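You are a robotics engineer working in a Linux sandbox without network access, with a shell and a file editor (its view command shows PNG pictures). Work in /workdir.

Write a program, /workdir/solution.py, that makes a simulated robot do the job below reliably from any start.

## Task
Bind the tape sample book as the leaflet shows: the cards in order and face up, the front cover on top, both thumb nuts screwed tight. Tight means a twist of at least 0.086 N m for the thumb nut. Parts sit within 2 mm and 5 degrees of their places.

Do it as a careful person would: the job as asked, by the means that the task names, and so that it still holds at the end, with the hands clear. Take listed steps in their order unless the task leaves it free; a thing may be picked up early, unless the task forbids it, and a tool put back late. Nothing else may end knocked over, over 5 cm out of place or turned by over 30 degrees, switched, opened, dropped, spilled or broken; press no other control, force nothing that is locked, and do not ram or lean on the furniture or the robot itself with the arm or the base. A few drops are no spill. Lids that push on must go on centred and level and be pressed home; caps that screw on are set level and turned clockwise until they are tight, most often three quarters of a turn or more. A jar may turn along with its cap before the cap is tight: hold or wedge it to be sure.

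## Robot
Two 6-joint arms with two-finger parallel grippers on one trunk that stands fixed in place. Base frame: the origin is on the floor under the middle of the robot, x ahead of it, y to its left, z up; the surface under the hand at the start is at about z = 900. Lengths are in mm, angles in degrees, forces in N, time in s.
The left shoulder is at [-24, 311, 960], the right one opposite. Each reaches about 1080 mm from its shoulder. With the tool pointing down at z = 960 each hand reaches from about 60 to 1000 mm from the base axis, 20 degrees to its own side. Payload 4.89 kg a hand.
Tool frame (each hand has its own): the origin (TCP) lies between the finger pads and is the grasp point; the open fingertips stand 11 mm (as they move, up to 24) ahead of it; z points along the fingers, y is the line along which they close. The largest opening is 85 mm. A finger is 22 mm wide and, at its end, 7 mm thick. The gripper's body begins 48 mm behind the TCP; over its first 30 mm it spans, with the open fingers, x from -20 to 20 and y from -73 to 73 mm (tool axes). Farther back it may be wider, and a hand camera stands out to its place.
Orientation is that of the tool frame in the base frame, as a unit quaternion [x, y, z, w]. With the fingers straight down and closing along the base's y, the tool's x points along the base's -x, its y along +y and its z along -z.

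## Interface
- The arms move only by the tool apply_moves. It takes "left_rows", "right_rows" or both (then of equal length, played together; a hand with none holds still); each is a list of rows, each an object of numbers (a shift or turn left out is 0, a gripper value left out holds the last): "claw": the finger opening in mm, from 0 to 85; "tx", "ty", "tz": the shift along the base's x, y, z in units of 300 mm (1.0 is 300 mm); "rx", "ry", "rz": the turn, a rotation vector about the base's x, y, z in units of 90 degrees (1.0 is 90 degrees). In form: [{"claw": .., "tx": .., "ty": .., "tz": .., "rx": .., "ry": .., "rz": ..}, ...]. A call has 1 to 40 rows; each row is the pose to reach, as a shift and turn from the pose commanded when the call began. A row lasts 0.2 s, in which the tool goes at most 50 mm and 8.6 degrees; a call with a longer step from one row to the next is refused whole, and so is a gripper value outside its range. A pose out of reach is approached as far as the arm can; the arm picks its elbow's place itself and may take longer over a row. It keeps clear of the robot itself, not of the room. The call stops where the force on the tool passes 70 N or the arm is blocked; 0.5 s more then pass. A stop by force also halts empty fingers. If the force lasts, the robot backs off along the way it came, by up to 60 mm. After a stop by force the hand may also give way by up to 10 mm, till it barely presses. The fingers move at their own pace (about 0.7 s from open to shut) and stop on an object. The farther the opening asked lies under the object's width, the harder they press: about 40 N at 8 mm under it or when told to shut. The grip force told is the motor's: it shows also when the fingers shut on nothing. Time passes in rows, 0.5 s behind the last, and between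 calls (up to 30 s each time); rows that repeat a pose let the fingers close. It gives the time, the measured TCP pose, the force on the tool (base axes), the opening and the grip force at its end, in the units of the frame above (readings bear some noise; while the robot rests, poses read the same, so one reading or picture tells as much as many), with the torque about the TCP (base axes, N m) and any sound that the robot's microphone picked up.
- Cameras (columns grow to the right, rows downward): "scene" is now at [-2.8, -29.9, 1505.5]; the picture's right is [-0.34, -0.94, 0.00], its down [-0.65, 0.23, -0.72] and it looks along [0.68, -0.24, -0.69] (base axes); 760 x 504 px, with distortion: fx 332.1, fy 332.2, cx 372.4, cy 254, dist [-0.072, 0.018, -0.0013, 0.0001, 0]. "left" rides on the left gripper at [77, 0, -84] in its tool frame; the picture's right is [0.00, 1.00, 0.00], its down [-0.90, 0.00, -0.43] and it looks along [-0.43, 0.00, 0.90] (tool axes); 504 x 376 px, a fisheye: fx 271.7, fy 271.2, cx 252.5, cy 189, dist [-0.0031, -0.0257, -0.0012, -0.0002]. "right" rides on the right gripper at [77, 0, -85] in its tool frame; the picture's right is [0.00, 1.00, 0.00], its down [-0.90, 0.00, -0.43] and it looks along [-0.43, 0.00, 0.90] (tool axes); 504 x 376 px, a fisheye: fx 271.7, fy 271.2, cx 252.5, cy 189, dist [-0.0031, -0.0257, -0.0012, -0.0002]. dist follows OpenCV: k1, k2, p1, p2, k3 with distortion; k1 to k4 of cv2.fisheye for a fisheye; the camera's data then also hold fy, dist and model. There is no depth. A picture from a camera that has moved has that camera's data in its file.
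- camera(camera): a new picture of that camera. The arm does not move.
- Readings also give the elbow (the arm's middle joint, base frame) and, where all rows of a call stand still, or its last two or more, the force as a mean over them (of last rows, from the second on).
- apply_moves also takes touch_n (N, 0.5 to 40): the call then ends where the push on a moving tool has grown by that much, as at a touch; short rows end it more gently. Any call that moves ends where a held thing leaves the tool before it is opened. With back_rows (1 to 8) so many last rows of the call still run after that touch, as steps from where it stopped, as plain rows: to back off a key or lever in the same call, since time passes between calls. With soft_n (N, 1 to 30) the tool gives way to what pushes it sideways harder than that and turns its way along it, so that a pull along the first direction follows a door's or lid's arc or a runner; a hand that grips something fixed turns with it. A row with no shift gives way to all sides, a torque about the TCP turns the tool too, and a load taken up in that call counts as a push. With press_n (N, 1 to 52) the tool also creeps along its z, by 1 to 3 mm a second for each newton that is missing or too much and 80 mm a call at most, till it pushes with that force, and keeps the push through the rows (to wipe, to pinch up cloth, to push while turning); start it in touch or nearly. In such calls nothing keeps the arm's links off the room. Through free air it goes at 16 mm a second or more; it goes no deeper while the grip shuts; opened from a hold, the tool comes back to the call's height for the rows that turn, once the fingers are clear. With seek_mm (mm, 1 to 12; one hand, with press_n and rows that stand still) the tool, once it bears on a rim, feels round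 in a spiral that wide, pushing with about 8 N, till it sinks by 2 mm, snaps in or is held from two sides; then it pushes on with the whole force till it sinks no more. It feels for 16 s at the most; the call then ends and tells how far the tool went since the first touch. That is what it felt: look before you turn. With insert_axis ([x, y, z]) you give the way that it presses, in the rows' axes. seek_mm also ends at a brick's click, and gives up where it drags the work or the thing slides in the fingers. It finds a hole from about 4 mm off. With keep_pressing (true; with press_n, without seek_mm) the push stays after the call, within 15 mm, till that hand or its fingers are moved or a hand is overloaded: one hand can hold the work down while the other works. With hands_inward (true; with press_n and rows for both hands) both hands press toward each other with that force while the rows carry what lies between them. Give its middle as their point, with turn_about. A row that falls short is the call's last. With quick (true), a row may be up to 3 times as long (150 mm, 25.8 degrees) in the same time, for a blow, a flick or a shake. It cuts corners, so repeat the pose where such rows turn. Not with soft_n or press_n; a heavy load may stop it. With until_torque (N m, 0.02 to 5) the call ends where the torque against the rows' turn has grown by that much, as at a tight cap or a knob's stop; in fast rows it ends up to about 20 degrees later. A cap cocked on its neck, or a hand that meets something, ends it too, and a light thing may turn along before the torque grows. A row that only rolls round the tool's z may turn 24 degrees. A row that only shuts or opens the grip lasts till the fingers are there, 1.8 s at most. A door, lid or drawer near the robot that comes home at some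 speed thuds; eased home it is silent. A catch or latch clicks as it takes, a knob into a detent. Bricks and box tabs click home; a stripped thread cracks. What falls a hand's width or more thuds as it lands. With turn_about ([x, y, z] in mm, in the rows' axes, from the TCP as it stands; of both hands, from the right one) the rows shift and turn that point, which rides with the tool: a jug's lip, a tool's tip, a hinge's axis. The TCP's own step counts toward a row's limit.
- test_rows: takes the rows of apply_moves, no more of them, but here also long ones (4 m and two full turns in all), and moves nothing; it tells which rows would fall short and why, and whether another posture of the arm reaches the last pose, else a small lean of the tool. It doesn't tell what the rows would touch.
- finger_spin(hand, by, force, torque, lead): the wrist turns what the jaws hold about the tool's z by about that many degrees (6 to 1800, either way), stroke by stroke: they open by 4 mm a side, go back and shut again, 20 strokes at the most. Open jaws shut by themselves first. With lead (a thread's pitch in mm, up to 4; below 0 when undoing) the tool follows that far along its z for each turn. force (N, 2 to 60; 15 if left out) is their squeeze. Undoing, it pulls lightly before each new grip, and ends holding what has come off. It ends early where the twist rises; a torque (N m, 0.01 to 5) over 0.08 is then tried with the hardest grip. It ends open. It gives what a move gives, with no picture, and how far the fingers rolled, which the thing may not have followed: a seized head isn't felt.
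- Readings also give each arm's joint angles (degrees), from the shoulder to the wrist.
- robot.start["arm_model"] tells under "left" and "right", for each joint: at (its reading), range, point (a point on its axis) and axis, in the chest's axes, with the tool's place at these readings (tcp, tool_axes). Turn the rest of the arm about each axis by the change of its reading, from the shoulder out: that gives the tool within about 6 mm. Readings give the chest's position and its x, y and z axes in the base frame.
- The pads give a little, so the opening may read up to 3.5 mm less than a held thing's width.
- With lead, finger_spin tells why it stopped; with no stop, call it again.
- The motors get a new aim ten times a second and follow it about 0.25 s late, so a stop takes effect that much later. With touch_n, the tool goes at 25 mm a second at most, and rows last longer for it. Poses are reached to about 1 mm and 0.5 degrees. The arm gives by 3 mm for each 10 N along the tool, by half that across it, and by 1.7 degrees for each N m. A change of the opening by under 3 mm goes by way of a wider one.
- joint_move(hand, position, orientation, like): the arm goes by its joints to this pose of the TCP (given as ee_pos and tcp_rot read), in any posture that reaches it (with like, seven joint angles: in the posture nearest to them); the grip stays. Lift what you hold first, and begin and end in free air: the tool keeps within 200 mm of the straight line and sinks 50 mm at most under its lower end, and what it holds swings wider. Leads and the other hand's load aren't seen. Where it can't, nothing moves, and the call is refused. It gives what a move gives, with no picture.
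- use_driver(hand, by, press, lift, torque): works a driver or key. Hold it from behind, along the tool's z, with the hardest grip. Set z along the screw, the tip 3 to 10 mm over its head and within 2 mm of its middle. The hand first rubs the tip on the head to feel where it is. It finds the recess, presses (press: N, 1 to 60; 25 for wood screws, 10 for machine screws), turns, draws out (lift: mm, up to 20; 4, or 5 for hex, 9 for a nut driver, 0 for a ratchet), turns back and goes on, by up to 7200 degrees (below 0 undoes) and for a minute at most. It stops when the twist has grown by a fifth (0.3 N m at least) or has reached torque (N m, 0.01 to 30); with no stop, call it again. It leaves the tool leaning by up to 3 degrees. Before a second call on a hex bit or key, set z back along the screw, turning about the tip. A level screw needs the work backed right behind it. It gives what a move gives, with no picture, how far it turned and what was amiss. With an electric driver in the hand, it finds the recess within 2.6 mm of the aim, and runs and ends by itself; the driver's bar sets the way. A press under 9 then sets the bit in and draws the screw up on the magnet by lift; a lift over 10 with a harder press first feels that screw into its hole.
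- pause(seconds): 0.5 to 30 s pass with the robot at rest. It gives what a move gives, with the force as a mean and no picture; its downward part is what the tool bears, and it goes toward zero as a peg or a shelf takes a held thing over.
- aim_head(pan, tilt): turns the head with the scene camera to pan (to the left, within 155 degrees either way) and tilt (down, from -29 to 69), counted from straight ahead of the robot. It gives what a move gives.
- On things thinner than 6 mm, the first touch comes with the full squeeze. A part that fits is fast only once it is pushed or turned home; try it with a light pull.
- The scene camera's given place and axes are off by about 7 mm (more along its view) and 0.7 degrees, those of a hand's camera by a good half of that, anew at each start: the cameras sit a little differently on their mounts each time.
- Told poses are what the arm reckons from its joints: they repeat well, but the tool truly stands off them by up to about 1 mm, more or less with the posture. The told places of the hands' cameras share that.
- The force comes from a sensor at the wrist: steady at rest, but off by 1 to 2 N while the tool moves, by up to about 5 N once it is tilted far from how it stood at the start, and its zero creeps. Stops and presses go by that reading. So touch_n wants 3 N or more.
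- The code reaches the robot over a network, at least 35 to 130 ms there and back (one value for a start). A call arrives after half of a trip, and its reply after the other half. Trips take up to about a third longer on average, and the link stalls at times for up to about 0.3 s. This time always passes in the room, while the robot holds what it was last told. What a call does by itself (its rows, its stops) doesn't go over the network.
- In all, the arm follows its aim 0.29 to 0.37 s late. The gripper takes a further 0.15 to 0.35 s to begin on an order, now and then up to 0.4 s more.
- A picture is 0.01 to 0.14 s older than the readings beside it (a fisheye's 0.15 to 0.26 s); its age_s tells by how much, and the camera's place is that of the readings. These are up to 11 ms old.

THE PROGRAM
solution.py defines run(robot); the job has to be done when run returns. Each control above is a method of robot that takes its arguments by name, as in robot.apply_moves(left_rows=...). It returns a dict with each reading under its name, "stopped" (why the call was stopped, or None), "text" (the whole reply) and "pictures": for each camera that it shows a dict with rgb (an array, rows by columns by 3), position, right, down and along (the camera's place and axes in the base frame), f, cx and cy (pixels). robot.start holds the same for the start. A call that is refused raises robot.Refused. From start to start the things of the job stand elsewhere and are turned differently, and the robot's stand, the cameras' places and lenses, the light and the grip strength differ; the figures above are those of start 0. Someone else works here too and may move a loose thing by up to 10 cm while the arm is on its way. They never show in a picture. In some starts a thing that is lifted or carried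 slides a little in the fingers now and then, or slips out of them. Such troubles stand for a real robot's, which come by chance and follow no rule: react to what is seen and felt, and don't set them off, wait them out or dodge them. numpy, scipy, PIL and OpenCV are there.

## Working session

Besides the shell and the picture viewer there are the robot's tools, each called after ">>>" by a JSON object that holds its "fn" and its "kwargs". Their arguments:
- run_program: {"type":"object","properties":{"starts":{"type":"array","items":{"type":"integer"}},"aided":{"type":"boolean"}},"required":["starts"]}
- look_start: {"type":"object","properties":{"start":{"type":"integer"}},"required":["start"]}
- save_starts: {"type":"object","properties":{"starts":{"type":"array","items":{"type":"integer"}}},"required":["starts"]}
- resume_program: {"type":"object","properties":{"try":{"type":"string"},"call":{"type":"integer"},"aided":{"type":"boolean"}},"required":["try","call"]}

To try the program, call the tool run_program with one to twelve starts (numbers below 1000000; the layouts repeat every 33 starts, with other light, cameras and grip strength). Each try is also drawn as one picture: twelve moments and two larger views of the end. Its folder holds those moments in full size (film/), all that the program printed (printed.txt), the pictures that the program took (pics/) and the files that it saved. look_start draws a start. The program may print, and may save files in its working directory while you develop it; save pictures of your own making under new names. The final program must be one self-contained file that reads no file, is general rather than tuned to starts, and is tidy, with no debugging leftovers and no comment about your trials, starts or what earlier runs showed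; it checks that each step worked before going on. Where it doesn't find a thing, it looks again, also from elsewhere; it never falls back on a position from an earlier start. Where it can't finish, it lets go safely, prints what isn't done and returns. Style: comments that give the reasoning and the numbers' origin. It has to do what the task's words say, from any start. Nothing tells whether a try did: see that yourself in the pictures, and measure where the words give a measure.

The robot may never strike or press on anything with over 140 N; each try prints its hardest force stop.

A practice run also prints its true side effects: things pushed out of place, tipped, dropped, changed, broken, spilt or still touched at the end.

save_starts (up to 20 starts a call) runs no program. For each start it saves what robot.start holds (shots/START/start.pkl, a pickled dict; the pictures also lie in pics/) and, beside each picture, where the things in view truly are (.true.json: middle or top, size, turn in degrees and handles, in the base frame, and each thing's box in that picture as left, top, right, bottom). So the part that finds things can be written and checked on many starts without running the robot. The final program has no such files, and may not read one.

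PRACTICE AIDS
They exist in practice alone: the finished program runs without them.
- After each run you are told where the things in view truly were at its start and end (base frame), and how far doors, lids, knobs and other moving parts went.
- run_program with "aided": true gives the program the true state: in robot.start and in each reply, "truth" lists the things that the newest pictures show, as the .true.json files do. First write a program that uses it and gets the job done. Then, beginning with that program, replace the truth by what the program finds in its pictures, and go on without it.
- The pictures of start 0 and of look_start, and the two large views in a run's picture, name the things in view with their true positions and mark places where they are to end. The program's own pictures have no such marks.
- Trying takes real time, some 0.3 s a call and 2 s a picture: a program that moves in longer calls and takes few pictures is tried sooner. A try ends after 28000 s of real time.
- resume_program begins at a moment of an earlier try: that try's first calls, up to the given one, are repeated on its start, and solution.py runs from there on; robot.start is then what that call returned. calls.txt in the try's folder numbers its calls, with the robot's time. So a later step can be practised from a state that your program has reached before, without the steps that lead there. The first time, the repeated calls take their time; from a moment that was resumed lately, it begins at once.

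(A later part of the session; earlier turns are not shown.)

```bash
cd /workdir && cat src/20_vision.py
```

```text
# --------------------------------------------------------------------------
# Pictures
# --------------------------------------------------------------------------
# Colours as (log R/G, log B/G) less the same of the table's wood. Taken so, they
# stay within about 0.1 whatever the light, the shadows and the colour cast.
HUES = {"wood": (0.0, 0.0), "grey": (-0.25, 0.50), "red": (0.80, 0.38), "orange": (0.38, -0.23),
        "yellow": (0.0, -0.58), "green": (-0.75, -0.19), "purple": (0.13, 1.08),
        "pink": (0.31, 0.59), "blue": (-0.51, 0.99), "navy": (-0.39, 0.77)}
HUE_SPREAD = 0.13
# Both covers and the blue card count as one colour; their print tells them apart.
BLUISH = ("back", "front", "blue")


def tone_table(strength):
    """The camera squeezes highlights, which pales them; this table undoes that."""
    value = np.arange(256) / 255.0
    linear = np.where(value < 0.04045, value / 12.92, ((value + 0.055) / 1.055) ** 2.4)
    return ((linear / (1.0 - strength * linear) + 0.004) ** (1 / 2.2)).astype(np.float32)


# At 0.7 shade scales all channels alike; at 0.4 the blur of an edge is even on both sides.
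HUE_TONE, EDGE_TONE = tone_table(0.7), tone_table(0.4)


def sample(image, pixels):
    pixels = pixels.astype(np.float32)
    rows = pixels.reshape(-1, pixels.shape[-2], 2)
    values = cv2.remap(image, rows[..., 0], rows[..., 1], cv2.INTER_LINEAR)
    return values.reshape(pixels.shape[:-1] + image.shape[2:])


class Optics:
    """What all pictures of the hand camera share: the error of its told place (shift, turn)
    and lens (focal length and bend in percent, centre in pixels), and the wood's hue."""

    def __init__(self):
        self.error = np.zeros(10)
        self.wood = None


class View:
    """One picture of the hand camera, with the tool's pose and opening at that moment."""

    def __init__(self, picture, tool, opening, optics):
        axes = np.array([picture["right"], picture["down"], picture["along"]], float).T
        self.told = pose(picture["position"], Rotation.from_matrix(axes).as_matrix())
        self.focal = np.array([picture["f"], picture["fy"]], float)
        self.centre = np.array([picture["cx"], picture["cy"]], float)
        self.dist = np.array(picture["dist"], float)
        self.tool, self.opening, self.optics = tool, opening, optics
        rgb = np.asarray(picture["rgb"], np.uint8)
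        self.smooth, self.mixing = (cv2.GaussianBlur(tone[rgb], (0, 0), 0.7) for tone in (HUE_TONE, EDGE_TONE))
        logs = np.log(self.smooth)
        self.raw_hue = logs[..., [0, 2]] - logs[..., [1]]
        self.free = self._free_of_hand()
        self._chances = None

    def eye(self):
        return (self.told @ nudge(self.optics.error))[:3, 3]

    def project(self, points, error=None):
        """Pixels of points in the base frame, by OpenCV's fisheye model."""
        error = self.optics.error if error is None else error
        camera = self.told @ nudge(error)
        seen = (points - camera[:3, 3]) @ camera[:3, :3]
        radius = np.hypot(seen[..., 0], seen[..., 1]) + 1e-9
        angle = np.arctan2(radius, seen[..., 2])
        square, k = angle ** 2, self.dist
        bent = angle * (1 + square * (k[0] + error[7] / 100 + square * (k[1] + square * (k[2] + square * k[3]))))
        focal = self.focal * (1 + error[6] / 100)
        return seen[..., :2] * (bent / radius)[..., None] * focal + self.centre + error[8:10]

    def _free_of_hand(self):
        """1 where the picture shows the room, 0 on the gripper and outside the lens circle."""
        height, width = self.smooth.shape[:2]
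        free = np.zeros((height, width), np.uint8)
        cv2.circle(free, tuple(int(c) for c in self.centre), 262, 1, -1)
        free[:2], free[-2:], free[:, :2], free[:, -2:] = 0, 0, 0, 0
        half, tip = self.opening / 2, finger_reach(self.opening)
        # Each part is the hull of its sections (half size in x, y from, y to, z), tool axes.
        parts = [[(16, y, y + 10, -48), (30, y, y + 10, -80)] for y in range(-40, 40, 10)]
        for side in (-1, 1):
            knuckle = (14, side * (half - 1), side * (half + 32), tip - 42)
            parts.append([(11, side * half, side * (half + 8), tip), (11, side * half, side * (half + 14), tip - 38)])
            parts.append([knuckle, (20, side * (half - 1), side * (half + 8), tip - 46), (20, side * 11, side * 50, -56)])
        hand = np.zeros_like(free)
        for sections in parts:
            corners = [(sign * x, y, z) for x, *ys, z in sections for y in ys for sign in (-1, 1)]
            pixels = self.project(place(self.tool, corners)).round().astype(np.int32)
            cv2.fillConvexPoly(hand, cv2.convexHull(pixels), 1)
        free[cv2.dilate(hand, np.ones((11, 11), np.uint8)) > 0] = 0
        return free.astype(np.float32)

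    def without(self, rim):
        """This view, less what the points of rim enclose (a thing in the hand)."""
        hidden = np.zeros(self.free.shape, np.uint8)
        cv2.fillConvexPoly(hidden, cv2.convexHull(self.project(rim).round().astype(np.int32)), 1)
        other = copy.copy(self)
        other.free = self.free * (cv2.dilate(hidden, np.ones((9, 9), np.uint8)) == 0)
        return other

    def shows(self, points):
        return sample(self.free, self.project(points)) > 0.99

    def hue(self):
        return self.raw_hue - self.optics.wood

    def chance(self, colour):
        """For each pixel, how likely it has this colour (or that of this sheet)."""
        if self._chances is None:
            hue = self.hue()
            cost = np.stack([((hue - h) ** 2).sum(-1) for h in HUES.values()]) / (2 * HUE_SPREAD ** 2)
            odds = np.exp(cost.min(0) - cost)
            self._chances = dict(zip(HUES, (odds / odds.sum(0)).astype(np.float32)))
            self._chances["bluish"] = self._chances["blue"] + self._chances["navy"]
        return self._chances["bluish" if colour in BLUISH else colour]


def wood_hue(views):
    """The table fills most of the pictures, so its hue is the commonest warm, bright one."""
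    hues = []
    for view in views:
        level = view.smooth[..., 1]
        bright = (view.free > 0) & (level > np.median(level[view.free > 0]))
        hues.append(view.raw_hue[bright & (view.raw_hue[..., 1] < -0.2)][::5])
    hues = np.concatenate(hues)
    mode = np.median(hues, axis=0)
    for radius in (0.3, 0.2, 0.12, 0.12):
        mode = np.median(hues[np.linalg.norm(hues - mode, axis=1) < radius], axis=0)
    return mode


def from_above(views, layer, points):
    """layer(view) drawn onto a level grid of points and averaged over the views.
    Also tells where any view saw the grid."""
    total, weight = np.zeros(points.shape[:2], np.float32), np.zeros(points.shape[:2], np.float32)
    for view in views:
        pixels = view.project(points)
        ray = view.eye() - points
        steepness = np.clip(ray[..., 2] / np.linalg.norm(ray, axis=-1), 0, 1)
        share = (sample(view.free, pixels) * steepness ** 4).astype(np.float32)
        total += share * sample(layer(view), pixels)
        weight += share
    return total / np.maximum(weight, 1e-4), weight > 0.01


# --------------------------------------------------------------------------
# Finding sheets: a template gives the rough place, the outline the exact one.
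# --------------------------------------------------------------------------
def rough_sheets(views, name, window, z, count):
    """The best few places for a sheet of this colour at height z, within
    window = (x from, x to, y from, y to). The spine's side is still open."""
    step, rim = 2.5, 90.0
    xs, ys = np.arange(window[0] - rim, window[1] + rim, step), np.arange(window[2] - rim, window[3] + rim, step)
    colour, _ = from_above(views, lambda view: view.chance(name), grid(xs, ys, z))
    cell = grid(np.arange(-rim, rim + 1, step), np.arange(-rim, rim + 1, step))
    best, best_yaw = np.full(colour.shape, -1.0, np.float32), np.zeros(colour.shape)
    for yaw in np.arange(0.0, 180.0, 5.0):
        local = np.abs(cell @ turn("z", yaw))
        outside = np.maximum(local[..., 0] - HALF_LENGTH, local[..., 1] - HALF_WIDTH)
        # The print pales the middle of a sheet, so its border counts most.
        inner = np.where(outside < -7, 0.3, 1.0) * (outside < 0)
        around = (outside > 2) & (outside < 10)
        score = cv2.filter2D(colour, -1, (inner / inner.sum() - around / around.sum()).astype(np.float32))
        best_yaw[score > best] = yaw
        best = np.maximum(best, score)
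    margin = int(rim / step)
    best[:margin], best[-margin:], best[:, :margin], best[:, -margin:] = -1, -1, -1, -1
    found = []
    while len(found) < count and best.max() > 0.15:
        row, column = np.unravel_index(best.argmax(), best.shape)
        found.append(lying(xs[column], ys[row], z, best_yaw[row, column]))
        cv2.circle(best, (int(column), int(row)), int(40 / step), -1.0, -1)
    return found


def outline(name):
    """Points on a sheet's top edge and their outward normals, clear of corners and tab."""
    points = []
    for x in np.arange(-69.0, 70.0, 3.0):
        points.append((x, HALF_WIDTH, 0, 0, 1, 0))
        if abs(x - TAB_X.get(name, 999)) > TAB_HALF + 3:
            points.append((x, -HALF_WIDTH, 0, 0, -1, 0))
    for y, side in itertools.product(np.arange(-21.0, 22.0, 2.0), (-1, 1)):
        points.append((side * HALF_LENGTH, y, 0, side, 0, 0))
    points = np.array(points, float)
    return points[:, :3], points[:, 3:]


class Edges:
    """Where one view shows the outline of a sheet that lies about at frame (within reach mm)."""

    def __init__(self, view, name, frame, reach):
        points, normals = outline(name)
        pixels = view.project(place(frame, points))
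        along = view.project(place(frame, points + np.cross(normals, (0, 0, 1)))) - pixels
        along /= np.linalg.norm(along, axis=1, keepdims=True)
        across = along[:, ::-1] * (1, -1)
        scale = ((view.project(place(frame, points + normals)) - pixels) * across).sum(1)
        across *= np.sign(scale)[:, None]
        # A side face in view is a dimmer strip of the same colour. It moves the edge
        # outward by about a third of its width and makes it less sure.
        side = np.maximum(((view.project(place(frame, points - (0, 0, THICK[name]))) - pixels) * across).sum(1), 0)
        points[side > 0, 2] = -THICK[name] / 3
        pixels += across * side[:, None] / 3

        def profile(image, offsets):
            lines = pixels[:, None] + offsets[..., None] * across[:, None]
            return sum(sample(image, lines + shift * along[:, None]) for shift in (-1, 0, 1)) / 3

        # First, to a pixel or so: where the sheet's colour ends.
        limit = np.maximum(np.abs(scale) * reach, 2.0)
        offsets = np.arange(-np.ceil(limit.max()), np.ceil(limit.max()) + 0.1, 0.5)
        inside, outside = (sum(profile(view.chance(name), offsets + sign * d) for d in (1, 2, 3)) / 3 for sign in (-1, 1))
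        step = np.where(np.abs(offsets) <= limit[:, None], inside - outside, 0)
        rough = offsets[step.argmax(1)][:, None]
        near = np.arange(-4.0, 4.1, 0.5)
        self.visible = int((profile(view.free, near[None]) > 0.99).all(1).sum())
        found = (step.max(1) > 0.3) & (profile(view.free, rough + near) > 0.99).all(1)

        # Then exactly: mix the channels so that what lies beyond the edge cancels, lit or
        # shaded. What is left is the sheet alone, and its steepest fall is the edge.
        light = profile(view.mixing, rough + near).astype(float)
        own, beyond = light[:, near <= -2.5].mean(1), light[:, near >= 2]
        clutter = np.einsum("nsi,nsj->nij", beyond, beyond) / beyond.shape[1]
        clutter += (0.05 * np.linalg.norm(own, axis=1) + 0.003)[:, None, None] ** 2 * np.eye(3)
        mix = np.linalg.solve(clutter, own[..., None])[..., 0]
        sheet = np.einsum("nsi,ni->ns", light, mix) / ((own * mix).sum(1, keepdims=True) + 1e-9)
        fall = sheet[:, :-2] - sheet[:, 2:]
        best = fall[:, 2:-2].argmax(1) + 2
        left, middle, right = (fall[np.arange(len(fall)), best + i] for i in (-1, 0, 1))
        found &= (middle >= np.maximum(left, right)) & (middle > 0.12)
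        offset = rough[:, 0] + near[best + 1] + 0.25 * (left - right) / np.minimum(left - 2 * middle + right, -1e-9)
        self.view, self.points, self.normals, self.across = view, points[found], normals[found], across[found]
        self.pixels = (pixels + offset[:, None] * across)[found]
        self.trust = 1 / np.hypot(1.0, 0.7 * side[found])

    def misses(self, frame, swell, error=None):
        """Pixels by which the outline of a sheet at frame misses these edges, weighted by
        trust. Blur makes a sheet look larger or smaller all round, by swell pixels."""
        miss = self.view.project(place(frame, self.points), error) - self.pixels
        return ((miss * self.across).sum(1) + swell) * self.trust


class Fit:
    """A sheet's pose fitted to its outline in some views. slack tells how far its height (mm)
    and tilt (degrees) may be expected to differ from the guess, reach how far off the guess is."""

    def __init__(self, views, name, guess, slack=(10.0, 8.0), reach=5.0):
        self.name, self.frame = name, guess
        spread = np.array([30.0, 30.0, slack[0], slack[1], slack[1], 15.0, 0.15])
        values = np.zeros(7)
        for search in (reach, reach * 0.6, reach * 0.3, 1.0):
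            self.edges = [Edges(view, name, self.frame, search) for view in views]
            soft = max(0.4, search / 3)

            def residuals(v):
                miss = np.concatenate([edges.misses(guess @ nudge(v), v[6]) for edges in self.edges])
                # Cauchy's loss keeps false edges from pulling; half a pixel is the noise.
                return np.r_[np.sign(miss) * soft * np.sqrt(np.log1p((miss / soft) ** 2)) / 0.5, v / spread]

            values = least_squares(residuals, values, max_nfev=15).x
            self.frame = guess @ nudge(values)
        close = [np.abs(edges.misses(self.frame, values[6])) < 1.0 for edges in self.edges]
        normals = np.concatenate([edges.normals[c] for edges, c in zip(self.edges, close)])
        self.share = len(normals) / max(1, sum(edges.visible for edges in self.edges))
        self.sides = [int((normals @ n > 0.5).sum()) for n in ((1, 0, 0), (-1, 0, 0), (0, 1, 0), (0, -1, 0))]
        # Most of what is in view must agree, and all four sides must have a say.
        self.good = self.share > 0.55 and min(self.sides) >= 4


def print_contrast(views, frame, xs):
    """How much paler a sheet is near its fore-edge than near its spine, over these xs. The
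    print lies off the middle, so this is above zero only for the right face, rightly turned."""
    steps = []
    for view in views:
        palest = np.log(view.smooth.min(axis=2))
        fore, spine = (place(frame, grid(xs, side * np.arange(12.0, 19.0, 2.0))) for side in (-1, 1))
        step = sample(palest, view.project(fore)).mean(0) - sample(palest, view.project(spine)).mean(0)
        steps.extend(step[view.shows(fore).all(0) & view.shows(spine).all(0)])
    return float(np.median(steps)) if len(steps) >= 4 else 0.0


def post_evidence(views, frame):
    """The share of the posts' length that differs from what lies beside it in the picture."""
    hits = []
    for view, foot in itertools.product(views, place(frame, POSTS)):
        axis = np.array([(foot[0], foot[1], z) for z in np.arange(TABLE_Z + 8, POST_TOP, 2.0)])
        aside = np.cross(foot - view.eye(), (0, 0, 1))
        aside *= 5.5 / (np.linalg.norm(aside) + 1e-9)
        middle, left, right = (np.log(sample(view.smooth, view.project(axis + s * aside))) for s in (0, -1, 1))
        odd = np.minimum(np.linalg.norm(middle - left, axis=1), np.linalg.norm(middle - right, axis=1))
        hits.extend(odd[view.shows(axis)] > 0.2)
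    return float(np.mean(hits)) if hits else 0.0


HALF_TURN = pose(axes=turn("z", 180))


def identify(views, name, frame):
    """frame turned so that its y points to the spine, if the sheet there is this one, face up."""
    middle, ends = np.arange(-35.0, 36.0, 2.5), np.r_[-66.0:-53.0:2.0, 54.0:67.0:2.0]
    pale = print_contrast(views, frame, middle)
    if name == "back":
        posts = [post_evidence(views, side) for side in (frame, frame @ HALF_TURN)]
        if abs(pale) > 0.1 or abs(posts[0] - posts[1]) < 0.15:
            return None
        return frame if posts[0] > posts[1] else frame @ HALF_TURN
    if abs(pale) < 0.06:
        return None
    frame = frame if pale > 0 else frame @ HALF_TURN
    if name in BLUISH:
        # The front cover's label leaves its ends bare; a card's print runs all along.
        labelled = print_contrast(views, frame, ends) < 0.3 * abs(pale)
        if labelled != (name == "front"):
            return None
    return frame


def find_sheet(views, name, window, heights):
    """The fit of this sheet within window, lying face up at about one of the heights, or None."""
    for z in heights:
        for guess in rough_sheets(views, name, window, z, 4 if name in BLUISH else 2):
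            # The view that shows most of the sheet, and most steeply, is the one to trust.
            rim = place(guess, outline(name)[0])
            ranked = sorted(views, key=lambda v: np.linalg.norm(v.eye() - guess[:3, 3]) / (v.shows(rim).mean() + 0.01) ** 3)
            for view in ranked[:2]:
                fit = Fit([view], name, guess, reach=7.0)
                frame = identify([view], name, fit.frame) if fit.good else None
                if frame is not None:
                    fit = Fit([view], name, frame, reach=2.0)
                    if fit.good:
                        return fit
    return None


def calibrate(optics, views, sheets):
    """Sets the camera's error from views of sheets (name: rough pose) that lie still and level.
    Turning the hand between views shows where the camera sits about the tool's axis; the
    sheets' known size and height give the rest. Returns the mean miss in pixels."""
    sightings = []
    for (name, frame), view in itertools.product(sheets.items(), views):
        if view.shows(place(frame, outline(name)[0])).mean() > 0.7:
            fit = Fit([view], name, frame, slack=(4.0, 1.0), reach=9.0)
            if fit.good:
                sightings.append((list(sheets).index(name), fit.edges[0]))
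    frames = list(sheets.values())
    # Expected errors: the mount's as told, the lens's a guess. Each sheet may shift and turn.
    spread = np.r_[4, 4, 4, 0.4, 0.4, 0.4, 0.4, 0.2, 1, 1, np.tile([20, 20, 0.2, 5, 0.5], len(frames))]

    def misses(values):
        moved = [(f @ lying(*v[:4]), v[4]) for f, v in zip(frames, values[10:].reshape(-1, 5))]
        return np.concatenate([edges.misses(*moved[i], values[:10]) for i, edges in sightings])

    if len(sightings) < 4:
        return np.inf
    values = np.r_[optics.error, np.zeros(5 * len(frames))]
    for soft in (3.0, 0.5):
        # Neighbouring edge points err together, so they count as if their noise were 2 pixels.
        values = least_squares(lambda v: np.r_[misses(v), 2.0 * v / spread], values, loss="soft_l1", f_scale=soft,
                               x_scale=spread, max_nfev=25).x
    optics.error = values[:10]
    return float(np.abs(misses(values)).mean())


def find_leaflet(views, window):
    """The line (y, x from, x to) on which the leaflet stands to the right of the parts, or None.
    Its white lower margin is the first long run of paper met from the left."""
    step = 4.0
    xs, ys = np.arange(window[0], window[1], step), np.arange(window[3], window[2] - 150, -step)
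    paper, _ = from_above(views, lambda view: view.chance("grey"), grid(xs, ys, TABLE_Z))
    # It may stand a few degrees askew, so look through a band 24 mm deep.
    paper = cv2.dilate((paper > 0.6).astype(np.uint8), np.ones((6, 5), np.uint8), anchor=(2, 0))
    for y, row in zip(ys, paper):
        runs = np.flatnonzero(np.diff(np.r_[0, row, 0])).reshape(-1, 2)
        for first, last in runs:
            if (last - first) * step > 350:
                return y - 12.0, xs[first], xs[last - 1]
    return None
```

```bash
cd /workdir && cat src/30_arm.py src/50_job.py
```

```text
# --------------------------------------------------------------------------
# The right arm, which does all the work
# --------------------------------------------------------------------------
DOWN = np.diag([-1.0, 1.0, -1.0])      # fingers down, camera on the robot's side
# From robot.start["arm_model"]: the base joint's place, the wrist's offset to the left of the
# arm's plane, upper arm plus forearm, and the two wrist links.
ARM_BASE = np.array([60.0, -420.0, 960.0])
WRIST_OFFSET, ARM_LENGTH, WRIST_LINK, TOOL_LENGTH = 134.0, 817.0, 100.0, 242.0
ROLL_LIMIT = 175.0
# The shoulder's housing hangs level with the table top. With the base joint turned right by
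# 30 degrees it meets the edge of a table that stands as near as the robot's stand allows.
BASE_LIMIT = -28.0
# The fingertips travel at this height: over the posts with their nuts, and no higher.
TRAVEL_Z = POST_TOP + 14.0


class Trouble(Exception):
    """A step did not work; the message says which."""


def posture(tool):
    """For a tool pose: the base joint, the roll joint, the distance from the shoulder to the
    end of the forearm, and that end's place."""
    wrist = tool[:3, 3] - TOOL_LENGTH * tool[:3, 2]
    dx, dy = wrist[:2] - ARM_BASE[:2]
    base = np.arctan2(dy, dx) - np.arcsin(min(1.0, WRIST_OFFSET / np.hypot(dx, dy)))
    left = np.array([-np.sin(base), np.cos(base), 0.0])
    link = np.cross(left, tool[:3, 2])
    link /= np.linalg.norm(link)
    forearm = wrist + WRIST_LINK * link - WRIST_OFFSET * left
    roll = np.arctan2(np.cross(link, tool[:3, 0]) @ tool[:3, 2], link @ tool[:3, 0])
    return np.degrees(base), np.degrees(roll), np.linalg.norm(forearm - ARM_BASE), forearm


def way(start, goal, step=40.0, swing=7.5):
    """Poses from start to goal, at most step mm and swing degrees apart, easing in and out.
    The roll goes the way that the wrist's stops allow, which may be the long one."""
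    cross = np.cross(start[:3, 2], goal[:3, 2])
    lean = cross * np.arcsin(min(1.0, np.linalg.norm(cross))) / (np.linalg.norm(cross) + 1e-12)
    roll = yaw_of((cv2.Rodrigues(lean)[0] @ start[:3, :3]).T @ goal[:3, :3])
    (base0, roll0, *_), (base1, roll1, *_) = posture(start), posture(goal)
    by_joints = (roll1 - base1) - (roll0 - base0)
    roll = by_joints + wrap(roll - by_joints)
    shift = goal[:3, 3] - start[:3, 3]
    count = max(np.linalg.norm(shift) / step, np.hypot(np.degrees(np.linalg.norm(lean)), roll) / swing)
    strides = np.ones(max(1, int(np.ceil(count))))
    if len(strides) > 1:
        strides = np.r_[0.5, strides[1:], 0.5]
    return [pose(start[:3, 3] + t * shift, cv2.Rodrigues(t * lean)[0] @ start[:3, :3] @ turn("z", t * roll))
            for t in np.cumsum(strides) / strides.sum()]


class Hand:
    """The right hand: where it is, where it may go, and its moves."""

    def __init__(self, robot):
        self.robot, self.optics = robot, Optics()
        self.leaflet = None
        self._note(robot.start)

    def _note(self, reply):
        self.reply = reply
        self.tool = pose(reply["right_ee_pos"], Rotation.from_quat(reply["right_tcp_rot"]).as_matrix())
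        self.opening = reply["right_grip_width"]
        return reply

    def look(self):
        picture = self.robot.camera(camera="right")["pictures"]["right"]
        return View(picture, self.tool, self.opening, self.optics)

    def can_be(self, tool, spare=1.0):
        """Whether the arm reaches tool clear of its limits, the table's edge and the leaflet.
        Plans ask for more to spare than the moves that carry them out."""
        base, roll, stretch, forearm = posture(tool)
        if base < BASE_LIMIT - 1 + spare or abs(roll) > ROLL_LIMIT - 1 - 2 * spare or stretch > ARM_LENGTH - 4 - 6 * spare:
            return False
        if self.leaflet is None:
            return True
        # Balls around the camera, knuckles, gripper body, wrist and the forearm's end, against
        # the leaflet's face, which leans back by 36 degrees.
        balls = place(tool, [(77, 0, -85), (0, 55, -35), (0, -55, -35), (0, 0, -100), (0, 0, -TOOL_LENGTH)])
        balls, radii = np.vstack([balls, forearm]), np.array([28.0, 20.0, 20.0, 45.0, 55.0, 70.0])
        y, x_from, x_to = self.leaflet
        before = 0.81 * (balls[:, 1] - y) + 0.59 * (balls[:, 2] - TABLE_Z)
        beside = np.maximum(0, np.maximum(x_from - balls[:, 0], balls[:, 0] - x_to))
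        return bool((np.hypot(np.maximum(before, 0), beside) > radii + 3 * spare).all())

    def play(self, frames, claw=None, **options):
        """Runs through these tool poses. Returns why it stopped early, or None."""
        start = self.tool
        # 20 rows turn by 150 degrees at most, so no rotation vector wraps round.
        for first in range(0, len(frames), 20):
            rows = []
            for frame in frames[first:first + 20]:
                values = np.r_[(frame[:3, 3] - start[:3, 3]) / 300, rotvec(frame[:3, :3] @ start[:3, :3].T) / 90]
                rows.append(dict(zip(("tx", "ty", "tz", "rx", "ry", "rz"), values.tolist())))
                if claw is not None:
                    rows[-1]["claw"] = float(claw)
            stopped = self._note(self.robot.apply_moves(right_rows=rows, **options))["stopped"]
            if stopped:
                return stopped
            start = frame
        return None

    def move(self, goal, claw=None, step=40.0, swing=7.5, rest=1, **options):
        """A straight move. It rests at the end, since pictures are a quarter of a second old."""
        return self.play(way(self.tool, goal, step, swing) + [goal] * rest, claw, **options)

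    def rise(self, by, step=15.0, **options):
        return self.move(shifted(self.tool, z=by), step=step, rest=0, **options)

    def set_claw(self, opening):
        self.play([self.tool] * 2, opening)

    def tip_z(self, tool=None):
        """The height of the fingers' lowest corner; half a finger's width is 11 mm."""
        tool = self.tool if tool is None else tool
        return (tool[2, 3] + finger_reach(self.opening) * tool[2, 2]
                - 11.0 * abs(tool[2, 0]) - (self.opening / 2 + 7.0) * abs(tool[2, 1]))

    def travel(self, goal, claw=None, step=40.0):
        """Up to the travel height, across, and down to goal. A large turn is made well to the
        left of the leaflet, and as far left as the shoulder needs."""
        def raised(tool):
            return shifted(tool, z=max(0.0, TRAVEL_Z - self.tip_z(tool)))

        start, end = raised(self.tool), raised(goal)
        routes = [[start, end]] if np.linalg.norm(rotvec(start[:3, :3].T @ end[:3, :3])) < 25 else []
        height = max(start[2, 3], end[2, 3]) + 5
        for near, left in itertools.product((end, start), (0.0, 60.0, 120.0, 180.0)):
            y = near[1, 3] if self.leaflet is None else max(near[1, 3], self.leaflet[0] + 110.0)
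            hub = (np.clip(near[0, 3], 450.0, 750.0), y + left, height)
            routes.append([start, pose(hub, start[:3, :3]), pose(hub, end[:3, :3]), end])
        for route in routes:
            stops = [self.tool] + route + [goal]
            legs = [way(a, b, step) for a, b in zip(stops, stops[1:]) if not np.allclose(a, b, atol=1e-6)]
            frames = [frame for leg in legs for frame in leg + leg[-1:]] + [goal]
            rolls = [posture(frame)[1] for frame in [self.tool] + frames]
            if all(self.can_be(frame, spare=0.0) for frame in frames) and np.abs(np.diff(rolls)).max() < 90:
                return self.play(frames, claw)
        raise Trouble("no clear way for the arm")

    def park_left_arm(self):
        """The left hand starts over the work; it moves to its own side, keeping its height."""
        x, y, _ = self.robot.start["left_ee_pos"]
        shift = np.array([350.0 - x, 330.0 - y])
        count = int(np.linalg.norm(shift) / 40) + 1
        rows = [{"tx": float(tx), "ty": float(ty)} for tx, ty in np.outer(np.arange(1, count + 1) / count, shift / 300)]
        self._note(self.robot.apply_moves(left_rows=rows))


# --------------------------------------------------------------------------
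# Grips on a sheet: the fingers take it by its long edges.
# --------------------------------------------------------------------------
class Grip:
    """flip tells at which end the camera is, pitch (degrees) how the hand leans along the sheet,
    along (mm) where the pads hold it, depth (mm) how far they reach below its top face."""

    def __init__(self, name, flip, pitch, along, depth):
        self.pitch, self.along, self.depth = pitch, along, depth
        axes = turn("y", pitch) @ turn("z", 0 if flip else 180) @ DOWN
        # A leaning pad crosses the sheet's edge with one corner; lower is that corner's side.
        lower, slope, sunk = np.sign(pitch) or 1.0, np.tan(np.radians(abs(pitch))), depth - THICK[name] / 2
        behind = min(sunk / (slope + 1e-9), 22.0 * np.cos(np.radians(pitch)))
        self.half = (behind + sunk * slope) / 2
        corner = np.array([along + lower * (self.half - sunk * slope), 0.0, -depth])
        # The pad must clear the index tab or bear squarely on it.
        from_tab = abs(along - TAB_X.get(name, 999))
        self.on_tab = from_tab <= max(self.half - 5.0, 3.0)
        self.sound = self.on_tab or from_tab >= TAB_HALF + self.half + 3.0
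        self.width = 2 * HALF_WIDTH + TAB_OUT * self.on_tab
        corner[1] = -TAB_OUT / 2 * self.on_tab
        tip = corner - lower * 11.0 * turn("y", pitch)[:, 0]
        self.tool = pose(tip - finger_reach(self.width - 2) * axes[:, 2], axes)      # in the sheet's frame
        self.cost = abs(pitch) + abs(along) / 3 + 3 * self.on_tab + 2 * flip


def grips(name, frame):
    """All sound grips on a sheet that lies at frame, the plainest first."""
    found = []
    for flip, pitch, along in itertools.product((0, 1), np.arange(-36.0, 37.0, 3.0), np.arange(-30.0, 31.0, 3.0)):
        room = place(frame, (along, 0, 0))[2] - HALF_WIDTH * abs(frame[2, 1]) - TABLE_Z - 0.5
        grip = Grip(name, flip, pitch, along, min(THICK[name] + 3.0 + abs(pitch) / 12, max(room, 2.5)))
        if grip.sound and abs(along) + grip.half + 5.0 < RAIL_INNER and grip.half > 5.0:
            found.append(grip)
    return sorted(found, key=lambda grip: grip.cost)


# --------------------------------------------------------------------------
# The job
# --------------------------------------------------------------------------
# The part of the table that the right arm can work on (x from, x to, y from, y to).
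WORK_AREA = (220.0, 1060.0, -640.0, -20.0)
# The sheets travel with their top face at this height, the fingertips 6 to 10 mm under it.
CARRY_Z = TRAVEL_Z + 10.0


class Binder:
    def __init__(self, robot):
        self.hand = Hand(robot)
        self.loose = {}            # where each unbound sheet was last seen
        self.top = "back"          # the book's uppermost sheet ...
        self.book = None           # ... and its pose

    # ---- looking ---------------------------------------------------------
    def survey(self, y=-300.0):
        """Four pictures along the table from 315 mm above it; each covers about 280 mm."""
        hand, views = self.hand, []
        for x, lean in ((360, 0), (520, 0), (680, 0), (820, -10)):
            hand.travel(pose((x, y, 1130), turn("y", lean) @ DOWN), claw=85)
            views.append(hand.look())
        return views

    def prepare(self):
        hand = self.hand
        hand.park_left_arm()
        hand.move(at_height(hand.tool, max(hand.tool[2, 3], 1200.0)))
        hand.move(pose((420, -300, 1200), DOWN))
        views = self.survey()
        hand.optics.wood = wood_hue(views)
        hand.leaflet = find_leaflet(views, WORK_AREA)
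        for name in ORDER:
            z = LEVEL["back"] if name == "back" else RAIL_TOP + THICK[name]
            fit = find_sheet(views, name, WORK_AREA, [z])
            self.loose[name] = levelled(fit.frame, z)
        x, y = self.loose["back"][:2, 3]
        for yaw in (0, -90, 90):
            hand.travel(pose((x, y, 1020), turn("z", yaw) @ DOWN))
            views.append(hand.look())
        print("cal", calibrate(hand.optics, views, self.loose), hand.optics.error.round(2), hand.leaflet)
        for name in ORDER:
            self.loose[name] = levelled(Fit(views, name, self.loose[name], slack=(0.5, 0.3), reach=7).frame, self.loose[name][2, 3])
        self.book = self.loose.pop("back")

    def choose_grip(self, name, frame, goal):
        for grip in grips(name, frame):
            needed = [frame, at_height(frame, CARRY_Z), goal, at_height(goal, CARRY_Z)]
            if all(self.hand.can_be(f @ grip.tool) for f in needed):
                return grip
        return None

    def bind(self, name):
        hand = self.hand
        grip = self.choose_grip(name, self.loose[name], self.book)
        hand.travel(at_height(self.book, LEVEL[self.top] + 20) @ grip.tool, claw=85)
        fit = Fit([hand.look()], self.top, self.book, slack=(2, 1))
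        print(name, "grip", grip.pitch, grip.along, grip.on_tab, "book", show(fit))
        self.book = levelled(fit.frame, LEVEL[self.top])
        hand.travel(at_height(self.loose[name], CARRY_Z) @ grip.tool, claw=85)
        fit = Fit([hand.look()], name, self.loose[name], slack=(2, 1))
        print("  card", show(fit))
        frame = levelled(fit.frame, self.loose[name][2, 3])
        hand.move(shifted(frame @ grip.tool, z=15), claw=grip.width + 16)
        print("  down", hand.move(frame @ grip.tool, step=3, touch_n=4))
        hand.set_claw(grip.width - 8)
        print("  width", hand.opening, hand.reply["right_finger_force"], hand.reply["right_ft_force"])
        held = inverse(hand.tool) @ frame
        print("  carry", hand.travel(at_height(self.book, CARRY_Z) @ inverse(held), step=30))
        goal = at_height(self.book, POST_TOP + THICK[name] + 4)
        for i in range(4):
            fit = Fit([hand.look()], name, hand.tool @ held, slack=(3, 3), reach=4)
            held = inverse(hand.tool) @ fit.frame
            print("  held", show(fit), "gap %.2f" % hole_gap(fit.frame, goal), held[:3, 3].round(2))
            if i and hole_gap(fit.frame, goal) < 0.3:
                break
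            hand.move(goal @ inverse(held), step=8)
        print("  in", hand.move(shifted(hand.tool, z=-9), step=1, touch_n=3, rest=0), hand.reply["right_ft_force"], hand.tip_z())
        print("  on", hand.move(shifted(hand.tool, z=LEVEL[self.top] + 1.2 - hand.tip_z()), step=2.5, touch_n=3, rest=0),
              hand.reply["right_ft_force"], hand.tip_z())
        hand.set_claw(grip.width + 14)
        self.top, self.book = name, at_height(self.book, LEVEL[name])


def show(fit):
    return "%s yaw %.2f tilt %.2f share %.2f %s" % (fit.frame[:3, 3].round(2), yaw_of(fit.frame), tilt_of(fit.frame), fit.share, fit.sides)


def run(robot):
    job = Binder(robot)
    job.prepare()
    for name in ORDER[1:]:
        job.bind(name)
    job.hand.travel(at_height(job.book, 960) @ Grip("front", 0, 0, 0, 6).tool, claw=85)
    job.hand.look()
```

```bash
cd /workdir && ls runs && cat runs/008_start0/printed.txt | cut -c1-200 | head -90; ls runs/008_start0/pics | tail -12; tail -5 runs/008_start0/calls.txt | cut -c1-200; ls dev
```

```text
002_start1
004_start0
005_start0
005_start24
005_start30
005_start7
006_start7
007_start7
008_start0
cal 0.21472419846568946 [-4.02  1.57 -2.56 -0.29  0.02 -0.02  0.49 -0.05  0.09 -0.13] (np.float64(-444.0), np.float64(420.0), np.float64(852.0))
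red grip 0.0 0.0 False book [ 639.83 -268.9   905.39] yaw 179.93 tilt 0.67 share 0.94 [22, 19, 43, 46]
  card [ 471.47 -226.38  917.75] yaw 178.71 tilt 0.06 share 0.99 [21, 22, 47, 39]
  down None
  width 52.1 31.5 [-0.5, 0.0, 0.2]
  carry None
  held [ 639.98 -267.85  961.99] yaw 179.81 tilt 0.46 share 0.96 [22, 0, 27, 21] gap 1.16 [1.000e-02 1.380e+00 1.401e+01]
  held [ 640.07 -267.95  944.33] yaw 179.80 tilt 0.81 share 0.99 [22, 0, 30, 20] gap 1.08 [-0.26  1.81 13.89]
  held [ 639.6  -269.3   943.37] yaw -179.76 tilt 0.92 share 0.99 [22, 0, 28, 21] gap 0.69 [-0.02  1.54 13.77]
  held [ 639.12 -268.81  944.49] yaw 179.82 tilt 0.90 share 1.00 [22, 0, 26, 21] gap 0.76 [ 0.25  1.39 13.68]
  in None [0.3, -0.6, 0.1] 926.2789741041202
  on None [0.2, 0.1, -0.4] 905.1789741041201
orange grip 0.0 0.0 False book [ 640.56 -269.34  907.75] yaw 179.76 tilt 0.36 share 0.92 [22, 20, 39, 39]
  card [ 812.21 -304.28  917.42] yaw 167.76 tilt 0.24 share 1.00 [22, 22, 47, 40]
  down None
  width 52.1 31.3 [-0.2, -0.3, 0.1]
  carry None
  held [ 640.36 -268.1   961.66] yaw 179.35 tilt 0.45 share 1.01 [22, 0, 31, 24] gap 1.62 [ 0.41  1.55 14.43]
  held [ 640.01 -269.14  944.36] yaw 179.86 tilt 0.23 share 0.97 [22, 0, 28, 24] gap 0.59 [ 0.55  1.48 14.34]
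  held [ 640.85 -269.58  943.21] yaw 179.84 tilt 0.95 share 0.95 [20, 0, 26, 25] gap 0.44 [ 0.71  1.24 14.39]
  held [ 640.84 -269.12  944.57] yaw 179.85 tilt 0.40 share 0.96 [20, 0, 27, 25] gap 0.43 [ 0.72  1.54 14.07]
  in None [0.4, 0.1, -0.1] 927.2569941096618
  on stopped in row 4 (right hand): the force on the tool changed by as much as was asked; the commanded pose now lies on the row's line, as far along as the tool got [0.2, -0.2, -0.2] 924.25699410966
yellow grip 0.0 3.0 False book [ 640.53 -269.34  910.56] yaw 179.58 tilt 0.65 share 0.98 [22, 19, 47, 40]
  card [ 467.62 -402.42  917.68] yaw 178.68 tilt 0.09 share 1.00 [22, 22, 47, 39]
  down None
  width 52.1 31.7 [-0.1, -0.6, -0.1]
  carry None
  held [ 641.33 -267.55  962.01] yaw 179.48 tilt 0.23 share 0.99 [22, 0, 24, 28] gap 2.02 [-3.19  1.   14.5 ]
  held [ 640.53 -269.24  943.32] yaw 179.47 tilt 0.59 share 0.97 [22, 0, 28, 27] gap 0.20 [-3.08  1.75 14.48]
  in None [0.0, -0.6, 0.3] 928.7794263810094
  on None [-0.1, -0.3, -0.2] 910.5794263810094
green grip 0.0 0.0 True book [ 640.27 -269.33  913.6 ] yaw 179.48 tilt 0.56 share 0.98 [22, 20, 46, 39]
  card [ 849.45 -131.76  918.28] yaw 167.76 tilt 0.27 share 1.00 [22, 22, 47, 40]
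  down None
  width 58.9 31.3 [-0.2, -0.3, 0.0]
  carry None
  held [ 639.84 -267.37  961.8 ] yaw 179.71 tilt 0.56 share 1.02 [22, 0, 31, 34] gap 2.18 [-0.08 -1.92 13.11]
  held [ 640.86 -269.11  943.95] yaw 179.19 tilt 0.41 share 1.01 [22, 0, 27, 36] gap 0.70 [-0.59 -2.13 12.95]
  held [ 640.16 -269.91  943.67] yaw 179.70 tilt 0.27 share 0.99 [22, 0, 28, 35] gap 0.77 [-0.17 -1.79 13.12]
  held [ 640.63 -268.96  945.03] yaw 179.71 tilt 0.19 share 1.01 [22, 0, 28, 36] gap 0.71 [-0.24 -1.94 12.76]
  in None [0.4, -0.5, 0.0] 928.1358710393215
  on None [0.1, 0.0, -0.1] 914.2358710393215
blue grip 0.0 -3.0 False book [ 639.79 -269.24  917.15] yaw 179.16 tilt 0.30 share 0.98 [22, 19, 47, 40]
  card [ 473.93 -138.41  918.24] yaw 178.71 tilt 0.21 share 1.00 [22, 22, 47, 39]
  down None
  width 52.1 31.5 [-0.2, -1.1, 0.2]
  carry None
  held [ 639.22 -267.51  962.1 ] yaw 178.70 tilt 0.34 share 0.97 [22, 0, 31, 20] gap 2.24 [ 3.57  1.49 13.69]
  held [ 639.71 -269.12  944.1 ] yaw 179.20 tilt 0.47 share 1.00 [22, 0, 31, 24] gap 0.17 [ 3.47  1.31 13.59]
  in None [0.0, 0.2, -0.3] 928.4226458402359
  on None [-0.1, -0.3, -0.1] 917.0226458402358
purple grip 0.0 0.0 False book [ 639.94 -268.79  920.14] yaw 179.18 tilt 0.23 share 0.98 [22, 20, 47, 39]
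  card [ 793.53 -390.11  917.83] yaw 167.78 tilt 0.12 share 1.00 [22, 22, 47, 40]
  down None
  width 52.1 31.6 [0.0, -0.2, 0.1]
  carry None
  held [ 640.87 -267.08  962.29] yaw 179.27 tilt 0.50 share 0.97 [20, 0, 33, 21] gap 2.02 [-0.82  1.61 14.3 ]
  held [ 639.71 -269.15  944.17] yaw 179.31 tilt 0.64 share 1.05 [22, 0, 32, 23] gap 0.51 [-0.5   1.5  14.14]
  held [ 640.18 -268.53  944.1 ] yaw 179.27 tilt 0.64 share 0.97 [20, 0, 30, 21] gap 0.43 [-0.61  1.43 14.13]
  held [ 639.98 -269.29  944.39] yaw 179.27 tilt 0.30 share 1.01 [22, 0, 30, 21] gap 0.58 [-0.77  1.5  13.87]
  in stopped in row 6 (right hand): the force on the tool changed by as much as was asked; the commanded pose now lies on the row's line, as far along as the tool got [0.3, -0.3, -0.2] 933.18669470175
  on stopped in row 6 (right hand): the force on the tool changed by as much as was asked; the commanded pose now lies on the row's line, as far along as the tool got [0.3, 0.0, -0.5] 925.186694701757
pink grip 0.0 0.0 False book [ 640.17 -269.67  922.7 ] yaw 179.15 tilt 0.50 share 1.00 [22, 22, 47, 40]
  card [ 469.58 -314.45  917.73] yaw 178.64 tilt 0.17 share 1.00 [22, 22, 47, 39]
  down None
  width 52.1 31.5 [0.1, -0.5, -0.4]
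  carry None
  held [ 639.74 -267.98  961.59] yaw 179.74 tilt 0.17 share 1.00 [22, 0, 31, 21] gap 2.22 [ 0.57  1.49 14.61]
  held [ 640.4  -269.43  944.43] yaw 179.21 tilt 0.24 share 1.00 [22, 0, 31, 20] gap 0.39 [ 0.49  1.54 14.27]
  held [ 640.07 -270.53  943.92] yaw 179.29 tilt 0.34 share 1.00 [22, 0, 30, 20] gap 0.98 [ 0.51  1.25 14.57]
  held [ 640.43 -269.24  943.8 ] yaw 178.73 tilt 0.79 share 0.99 [22, 0, 31, 20] gap 0.81 [ 0.33  1.71 14.7 ]
  in None [0.1, -0.2, -0.8] 927.9805098351233
  on None [-0.4, -0.3, -0.4] 923.4805098351233
front grip 0.0 0.0 False book [ 640.28 -269.3   925.71] yaw 179.51 tilt 0.09 share 1.00 [22, 22, 47, 39]
  card [ 830.84 -218.03  919.29] yaw 167.78 tilt 0.34 share 0.94 [22, 22, 47, 39]
  down None
  width 52.1 31.4 [-0.2, 0.1, 0.0]
  carry None
  held [ 640.02 -267.54  962.78] yaw 179.11 tilt 0.72 share 0.99 [21, 0, 31, 24] gap 2.15 [-0.04  1.72 12.52]
  held [ 640.47 -269.32  944.57] yaw 179.64 tilt 0.17 share 0.97 [22, 0, 31, 22] gap 0.27 [-0.06  1.48 12.72]
  in None [-0.6, 0.1, -0.2] 927.3817124814914
  on None [-0.3, 0.0, 0.1] 926.2817124814914
164_right.json
164_right.png
171_right.json
171_right.png
173_right.json
173_right.png
179_right.json
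179_right.png
181_right.json
181_right.png
186_right.json
186_right.png
154 229.9 s apply_moves
155 230.8 s apply_moves
156 232.3 s apply_moves
157 233.9 s apply_moves
158 234.0 s camera
base.py
cam.py
col.py
col2.py
col3.py
exp1.py
exp2.py
exp3.py
st.py
st2.py
t1.py
t2.py
```

View /workdir/runs/008_start0/pics/186_right.png

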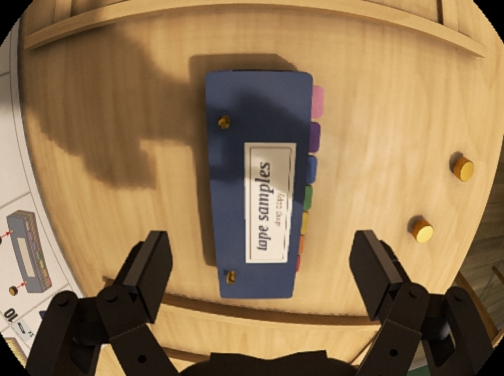

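View /workdir/runs/008_start0/pics/181_right.png

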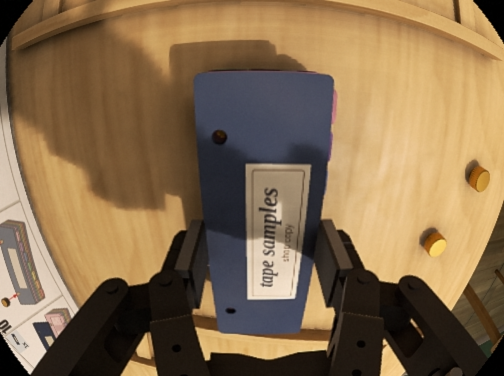

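```bash
cd /workdir && cat dev/base.py dev/cam.py dev/t2.py dev/st2.py | head -220; ls start0/pics; cat shots/0/pics/000_scene.true.json | python3 -c "
import json,sys
d=json.load(sys.stdin)
print(json.dumps(d)[:2500])"
```

```text
import numpy as np, cv2, pickle, os, sys
from scipy.spatial.transform import Rotation as Rot
def Rz(d): return Rot.from_euler('z',d,degrees=True).as_matrix()
def Rx(d): return Rot.from_euler('x',d,degrees=True).as_matrix()
def Ry(d): return Rot.from_euler('y',d,degrees=True).as_matrix()
DOWN=np.diag([-1.,1,-1])
class Arm:
    def __init__(s,robot,hand):
        s.r=robot;s.h=hand;s.last=robot.start
        s.p=np.array(robot.start[hand+'_ee_pos'],float);s.R=Rot.from_quat(robot.start[hand+'_tcp_rot']).as_matrix()
    def rows(s,p,R,claw=None,step=45,turn=8,hold=0):
        d=np.array(p,float)-s.p; rv=Rot.from_matrix(R@s.R.T).as_rotvec(degrees=True)
        n=int(max(1,np.ceil(np.linalg.norm(d)/step),np.ceil(np.linalg.norm(rv)/turn)))
        out=[]
        for i in list(range(1,n+1))+[n]*hold:
            t=d*i/n/300;r=rv*i/n/90
            row=dict(tx=t[0],ty=t[1],tz=t[2],rx=r[0],ry=r[1],rz=r[2])
            if claw is not None: row['claw']=claw
            out.append({k:float(v) for k,v in row.items()})
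        return out
    def go(s,p=None,R=None,claw=None,step=45,turn=8,hold=0,**kw):
        p=s.p if p is None else p; R=s.R if R is None else R
        rows=s.rows(p,R,claw,step,turn,hold)
        o=s.r.apply_moves(**{s.h+'_rows':rows},**kw); s.last=o
        s.p=np.array(p,float);s.R=R
        if o['stopped'] or kw: s.sync()
        return o
    def sync(s):
        s.p=np.array(s.last[s.h+'_ee_pos'],float);s.R=Rot.from_quat(s.last[s.h+'_tcp_rot']).as_matrix()
    def say(s,tag=''):
        o=s.last;h=s.h
        print(tag,'t',o['time_s'],'p',o[h+'_ee_pos'],'cmd',s.p.round(1),'F',o[h+'_ft_force'],'M',o[h+'_moment'],'w',o[h+'_grip_width'],o[h+'_finger_force'],'stop',o['stopped'])
import numpy as np, cv2, pickle
class View:
    def __init__(s,p):
        s.rgb=p['rgb'];s.pos=np.array(p['position'],float)
        A=np.array([p['right'],p['down'],p['along']],float).T
        u,_,vt=np.linalg.svd(A);s.R=u@vt
        s.f=np.array([p['f'],p['fy']]);s.c=np.array([p['cx'],p['cy']]);s.k=np.array(p['dist']);s.fish=p['model']=='fisheye'
    def project(s,P):
        q=(np.asarray(P,float)-s.pos)@s.R
        r=np.hypot(q[...,0],q[...,1])+1e-9;t=np.arctan2(r,q[...,2]);t2=t*t;k=s.k
        d=t*(1+t2*(k[0]+t2*(k[1]+t2*(k[2]+t2*k[3]))))
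        return q[...,:2]*(d/r)[...,None]*s.f+s.c
    def flat(s,c,yaw,w,h,res):
        a=np.radians(yaw);ex=np.array([np.cos(a),np.sin(a),0]);ey=np.array([-np.sin(a),np.cos(a),0])
        X,Y=np.meshgrid(np.arange(-w/2,w/2,res),np.arange(h/2,-h/2,-res))
        uv=s.project(np.array(c)+X[...,None]*ex+Y[...,None]*ey).astype(np.float32)
        return cv2.remap(s.rgb,uv[...,0],uv[...,1],cv2.INTER_CUBIC)
exec(open('/workdir/dev/t1.py').read().split("if __name__")[0])
def lin(c):
    c=c/255;return np.where(c<.04045,c/12.92,((c+.055)/1.055)**2.4)
for key,MIX in (('tone',lambda c:TONE[c]),('disp',lambda c:c/255.),('lin',lin),('tonelin',lambda c:TONE[c]**2.2)):
  print('#####',key)
  for s in (0,7,24,30):
    D=pickle.load(open(f'runs/005_start{s}/D.pkl','rb'));T={}
    for d in D:
        for t in d['truth']: T[t['name'].split()[0]]=t
    o=Optics();V=[View(d['pic'],tool(d),d['w'],o) for d in D]
    o.wood=wood_hue(V[:4]);S={n:tpose(T[n],n) for n in ORDER}
    r=calibrate(o,V[:9],S);print(s,'cal %.2f'%r,o.error,end='\n   ')
    for i,n in ((7,'back'),(8,'back'),(11,'yellow'),(12,'orange'),(13,'front')):
        f=Fit([V[i]],n,S[n],reach=6);E=f.edges[0]
        r=least_squares(lambda v:E.misses(f.frame@nudge(v))+v[6]*E.trust,np.zeros(7),loss='cauchy',f_scale=.4)
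        e=inverse(S[n])@f.frame
        print(n[:2],e[:3,3].round(1),'b%.2f'%r.x[6],'%.2f'%f.share,'m%.2f'%np.median(np.abs(E.misses(f.frame))),end=' | ')
    print()
import sys;sys.path.insert(0,'dev')
from cam import *
import json
def truth(s):
    T={}
    for c in ['scene','right','left']:
        for t in json.load(open(f'shots/{s}/pics/000_{c}.true.json'))['things']: T[t['name']]=t
    return T
def j1(x,y): return np.degrees(np.arctan2(y+420,x-60)-np.arcsin(126.7/np.hypot(x-60,y+420)))
if __name__=='__main__':
  for s in range(33):
    d=pickle.load(open(f'shots/{s}/start.pkl','rb'));T=truth(s)
    v=View(d['pictures']['scene'])
    b=T['blue swatch card']['centre']
    xs=np.arange(130,330,1.);P=np.stack([xs,xs*0+b[1]-20,xs*0+900],1)
    q=(P-v.pos)@v.R
    uv=cv2.projectPoints(q,np.zeros(3),np.zeros(3),np.array([[v.f[0],0,v.c[0]],[0,v.f[1],v.c[1]],[0,0,1]]),v.k)[0].astype(np.float32)
    c=cv2.remap(v.rgb,uv[...,0],uv[...,1],cv2.INTER_LINEAR)[:,0].astype(float)
    g=c[4:,0]-c[:-4,0]
    e=xs[2+np.argmax(g[:int(b[0]-85-130)])]
    y=T['yellow swatch card'];p=T['pink swatch card'];gr=T['green swatch card']['centre']
    print(s,'drawer',T.get('top drawer',{}).get('centre',[0])[0],'edge',e,'yellow',y['centre'][:2],y['yaw'],'j1 %.0f'%j1(*y['centre'][:2]),'pink j1 %.0f'%j1(*p['centre'][:2]),'leftreach %.0f'%np.hypot(y['centre'][0]-60,y['centre'][1]-420),'green r %.0f'%np.hypot(gr[0]-60,gr[1]+420),'leaf',T.get('sample book leaflet',{}).get('centre',[0,0])[:2])
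000_left.json
000_left.png
000_right.json
000_right.png
000_scene.json
000_scene.png
{"time_s": 0.0, "things": [{"name": "back cover", "centre": [640.0, -270.0, 918.0], "size": [150.0, 52.0, 37.0], "yaw": 180.0, "tilt": 0, "foot_top_z": [900.0, 937.0], "box": [355, 220, 390, 262]}, {"name": "red swatch card", "centre": [472.0, -224.0, 915.0], "size": [150.0, 59.0, 3.0], "yaw": 179.0, "tilt": 0, "foot_top_z": [914.0, 917.0], "box": [357, 262, 401, 313]}, {"name": "orange swatch card", "centre": [813.0, -302.0, 915.0], "size": [150.0, 59.0, 3.0], "yaw": 168.0, "tilt": 0, "foot_top_z": [914.0, 917.0], "box": [351, 188, 375, 217]}, {"name": "yellow swatch card", "centre": [468.0, -400.0, 915.0], "size": [150.0, 59.0, 3.0], "yaw": 179.0, "tilt": 0, "foot_top_z": [914.0, 917.0], "box": [423, 247, 469, 294]}, {"name": "green swatch card", "centre": [850.0, -130.0, 915.0], "size": [150.0, 59.0, 3.0], "yaw": 168.0, "tilt": 0, "foot_top_z": [914.0, 917.0], "box": [299, 192, 315, 221]}, {"name": "blue swatch card", "centre": [474.0, -136.0, 915.0], "size": [150.0, 59.0, 3.0], "yaw": 179.0, "tilt": 0, "foot_top_z": [914.0, 917.0], "box": [325, 270, 364, 324]}, {"name": "purple swatch card", "centre": [794.0, -388.0, 915.0], "size": [150.0, 59.0, 3.0], "yaw": 168.0, "tilt": 0, "foot_top_z": [914.0, 917.0], "box": [379, 186, 403, 215]}, {"name": "pink swatch card", "centre": [470.0, -312.0, 915.0], "size": [150.0, 59.0, 3.0], "yaw": 179.0, "tilt": 0, "foot_top_z": [914.0, 917.0], "box": [392, 254, 436, 302]}, {"name": "front cover", "centre": [831.0, -219.0, 916.0], "size": [150.0, 52.0, 4.0], "yaw": 168.0, "tilt": 0, "foot_top_z": [914.0, 918.0], "box": [326, 190, 345, 220]}, {"name": "thumb nut", "centre": [598.0, -206.0, 906.0], "size": [18.0, 18.0, 12.0], "yaw": 157.0, "tilt": 0,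 "foot_top_z": [900.0, 912.0], "box": [350, 252, 357, 259]}, {"name": "thumb nut", "centre": [676.0, -137.0, 906.0], "size": [18.0, 18.0, 12.0], "yaw": 100.0, "tilt": 0, "foot_top_z": [900.0, 912.0], "box": [318, 240, 325, 246]}, {"name": "sample book leaflet", "centre": [638.0, -548.0, 1033.0], "size": [420.0, 193.0, 265.0], "yaw": -180.0, "tilt": 0, "foot_top_z": [900.0, 1165.0], "box": [401, 107, 556, 279]}, {"name": "card rest", "centre": [471.0, -269.0, 907.0], "size": [114.0, 330.0, 14.0], "yaw": 179.0, "tilt": 0, "foot_top_z": [900.0, 914.0], "box": [323, 252, 466, 322]}, {"name": "card rest", "centre": [822.0, -259.0, 907.0], "size": [114.0, 330.0, 14.0], "yaw": 168.0, "tilt": 0, "foot_top_z": [900.0, 914.0], "box": [312, 190, 403, 221]}, {"name": "top drawer", "cent
```

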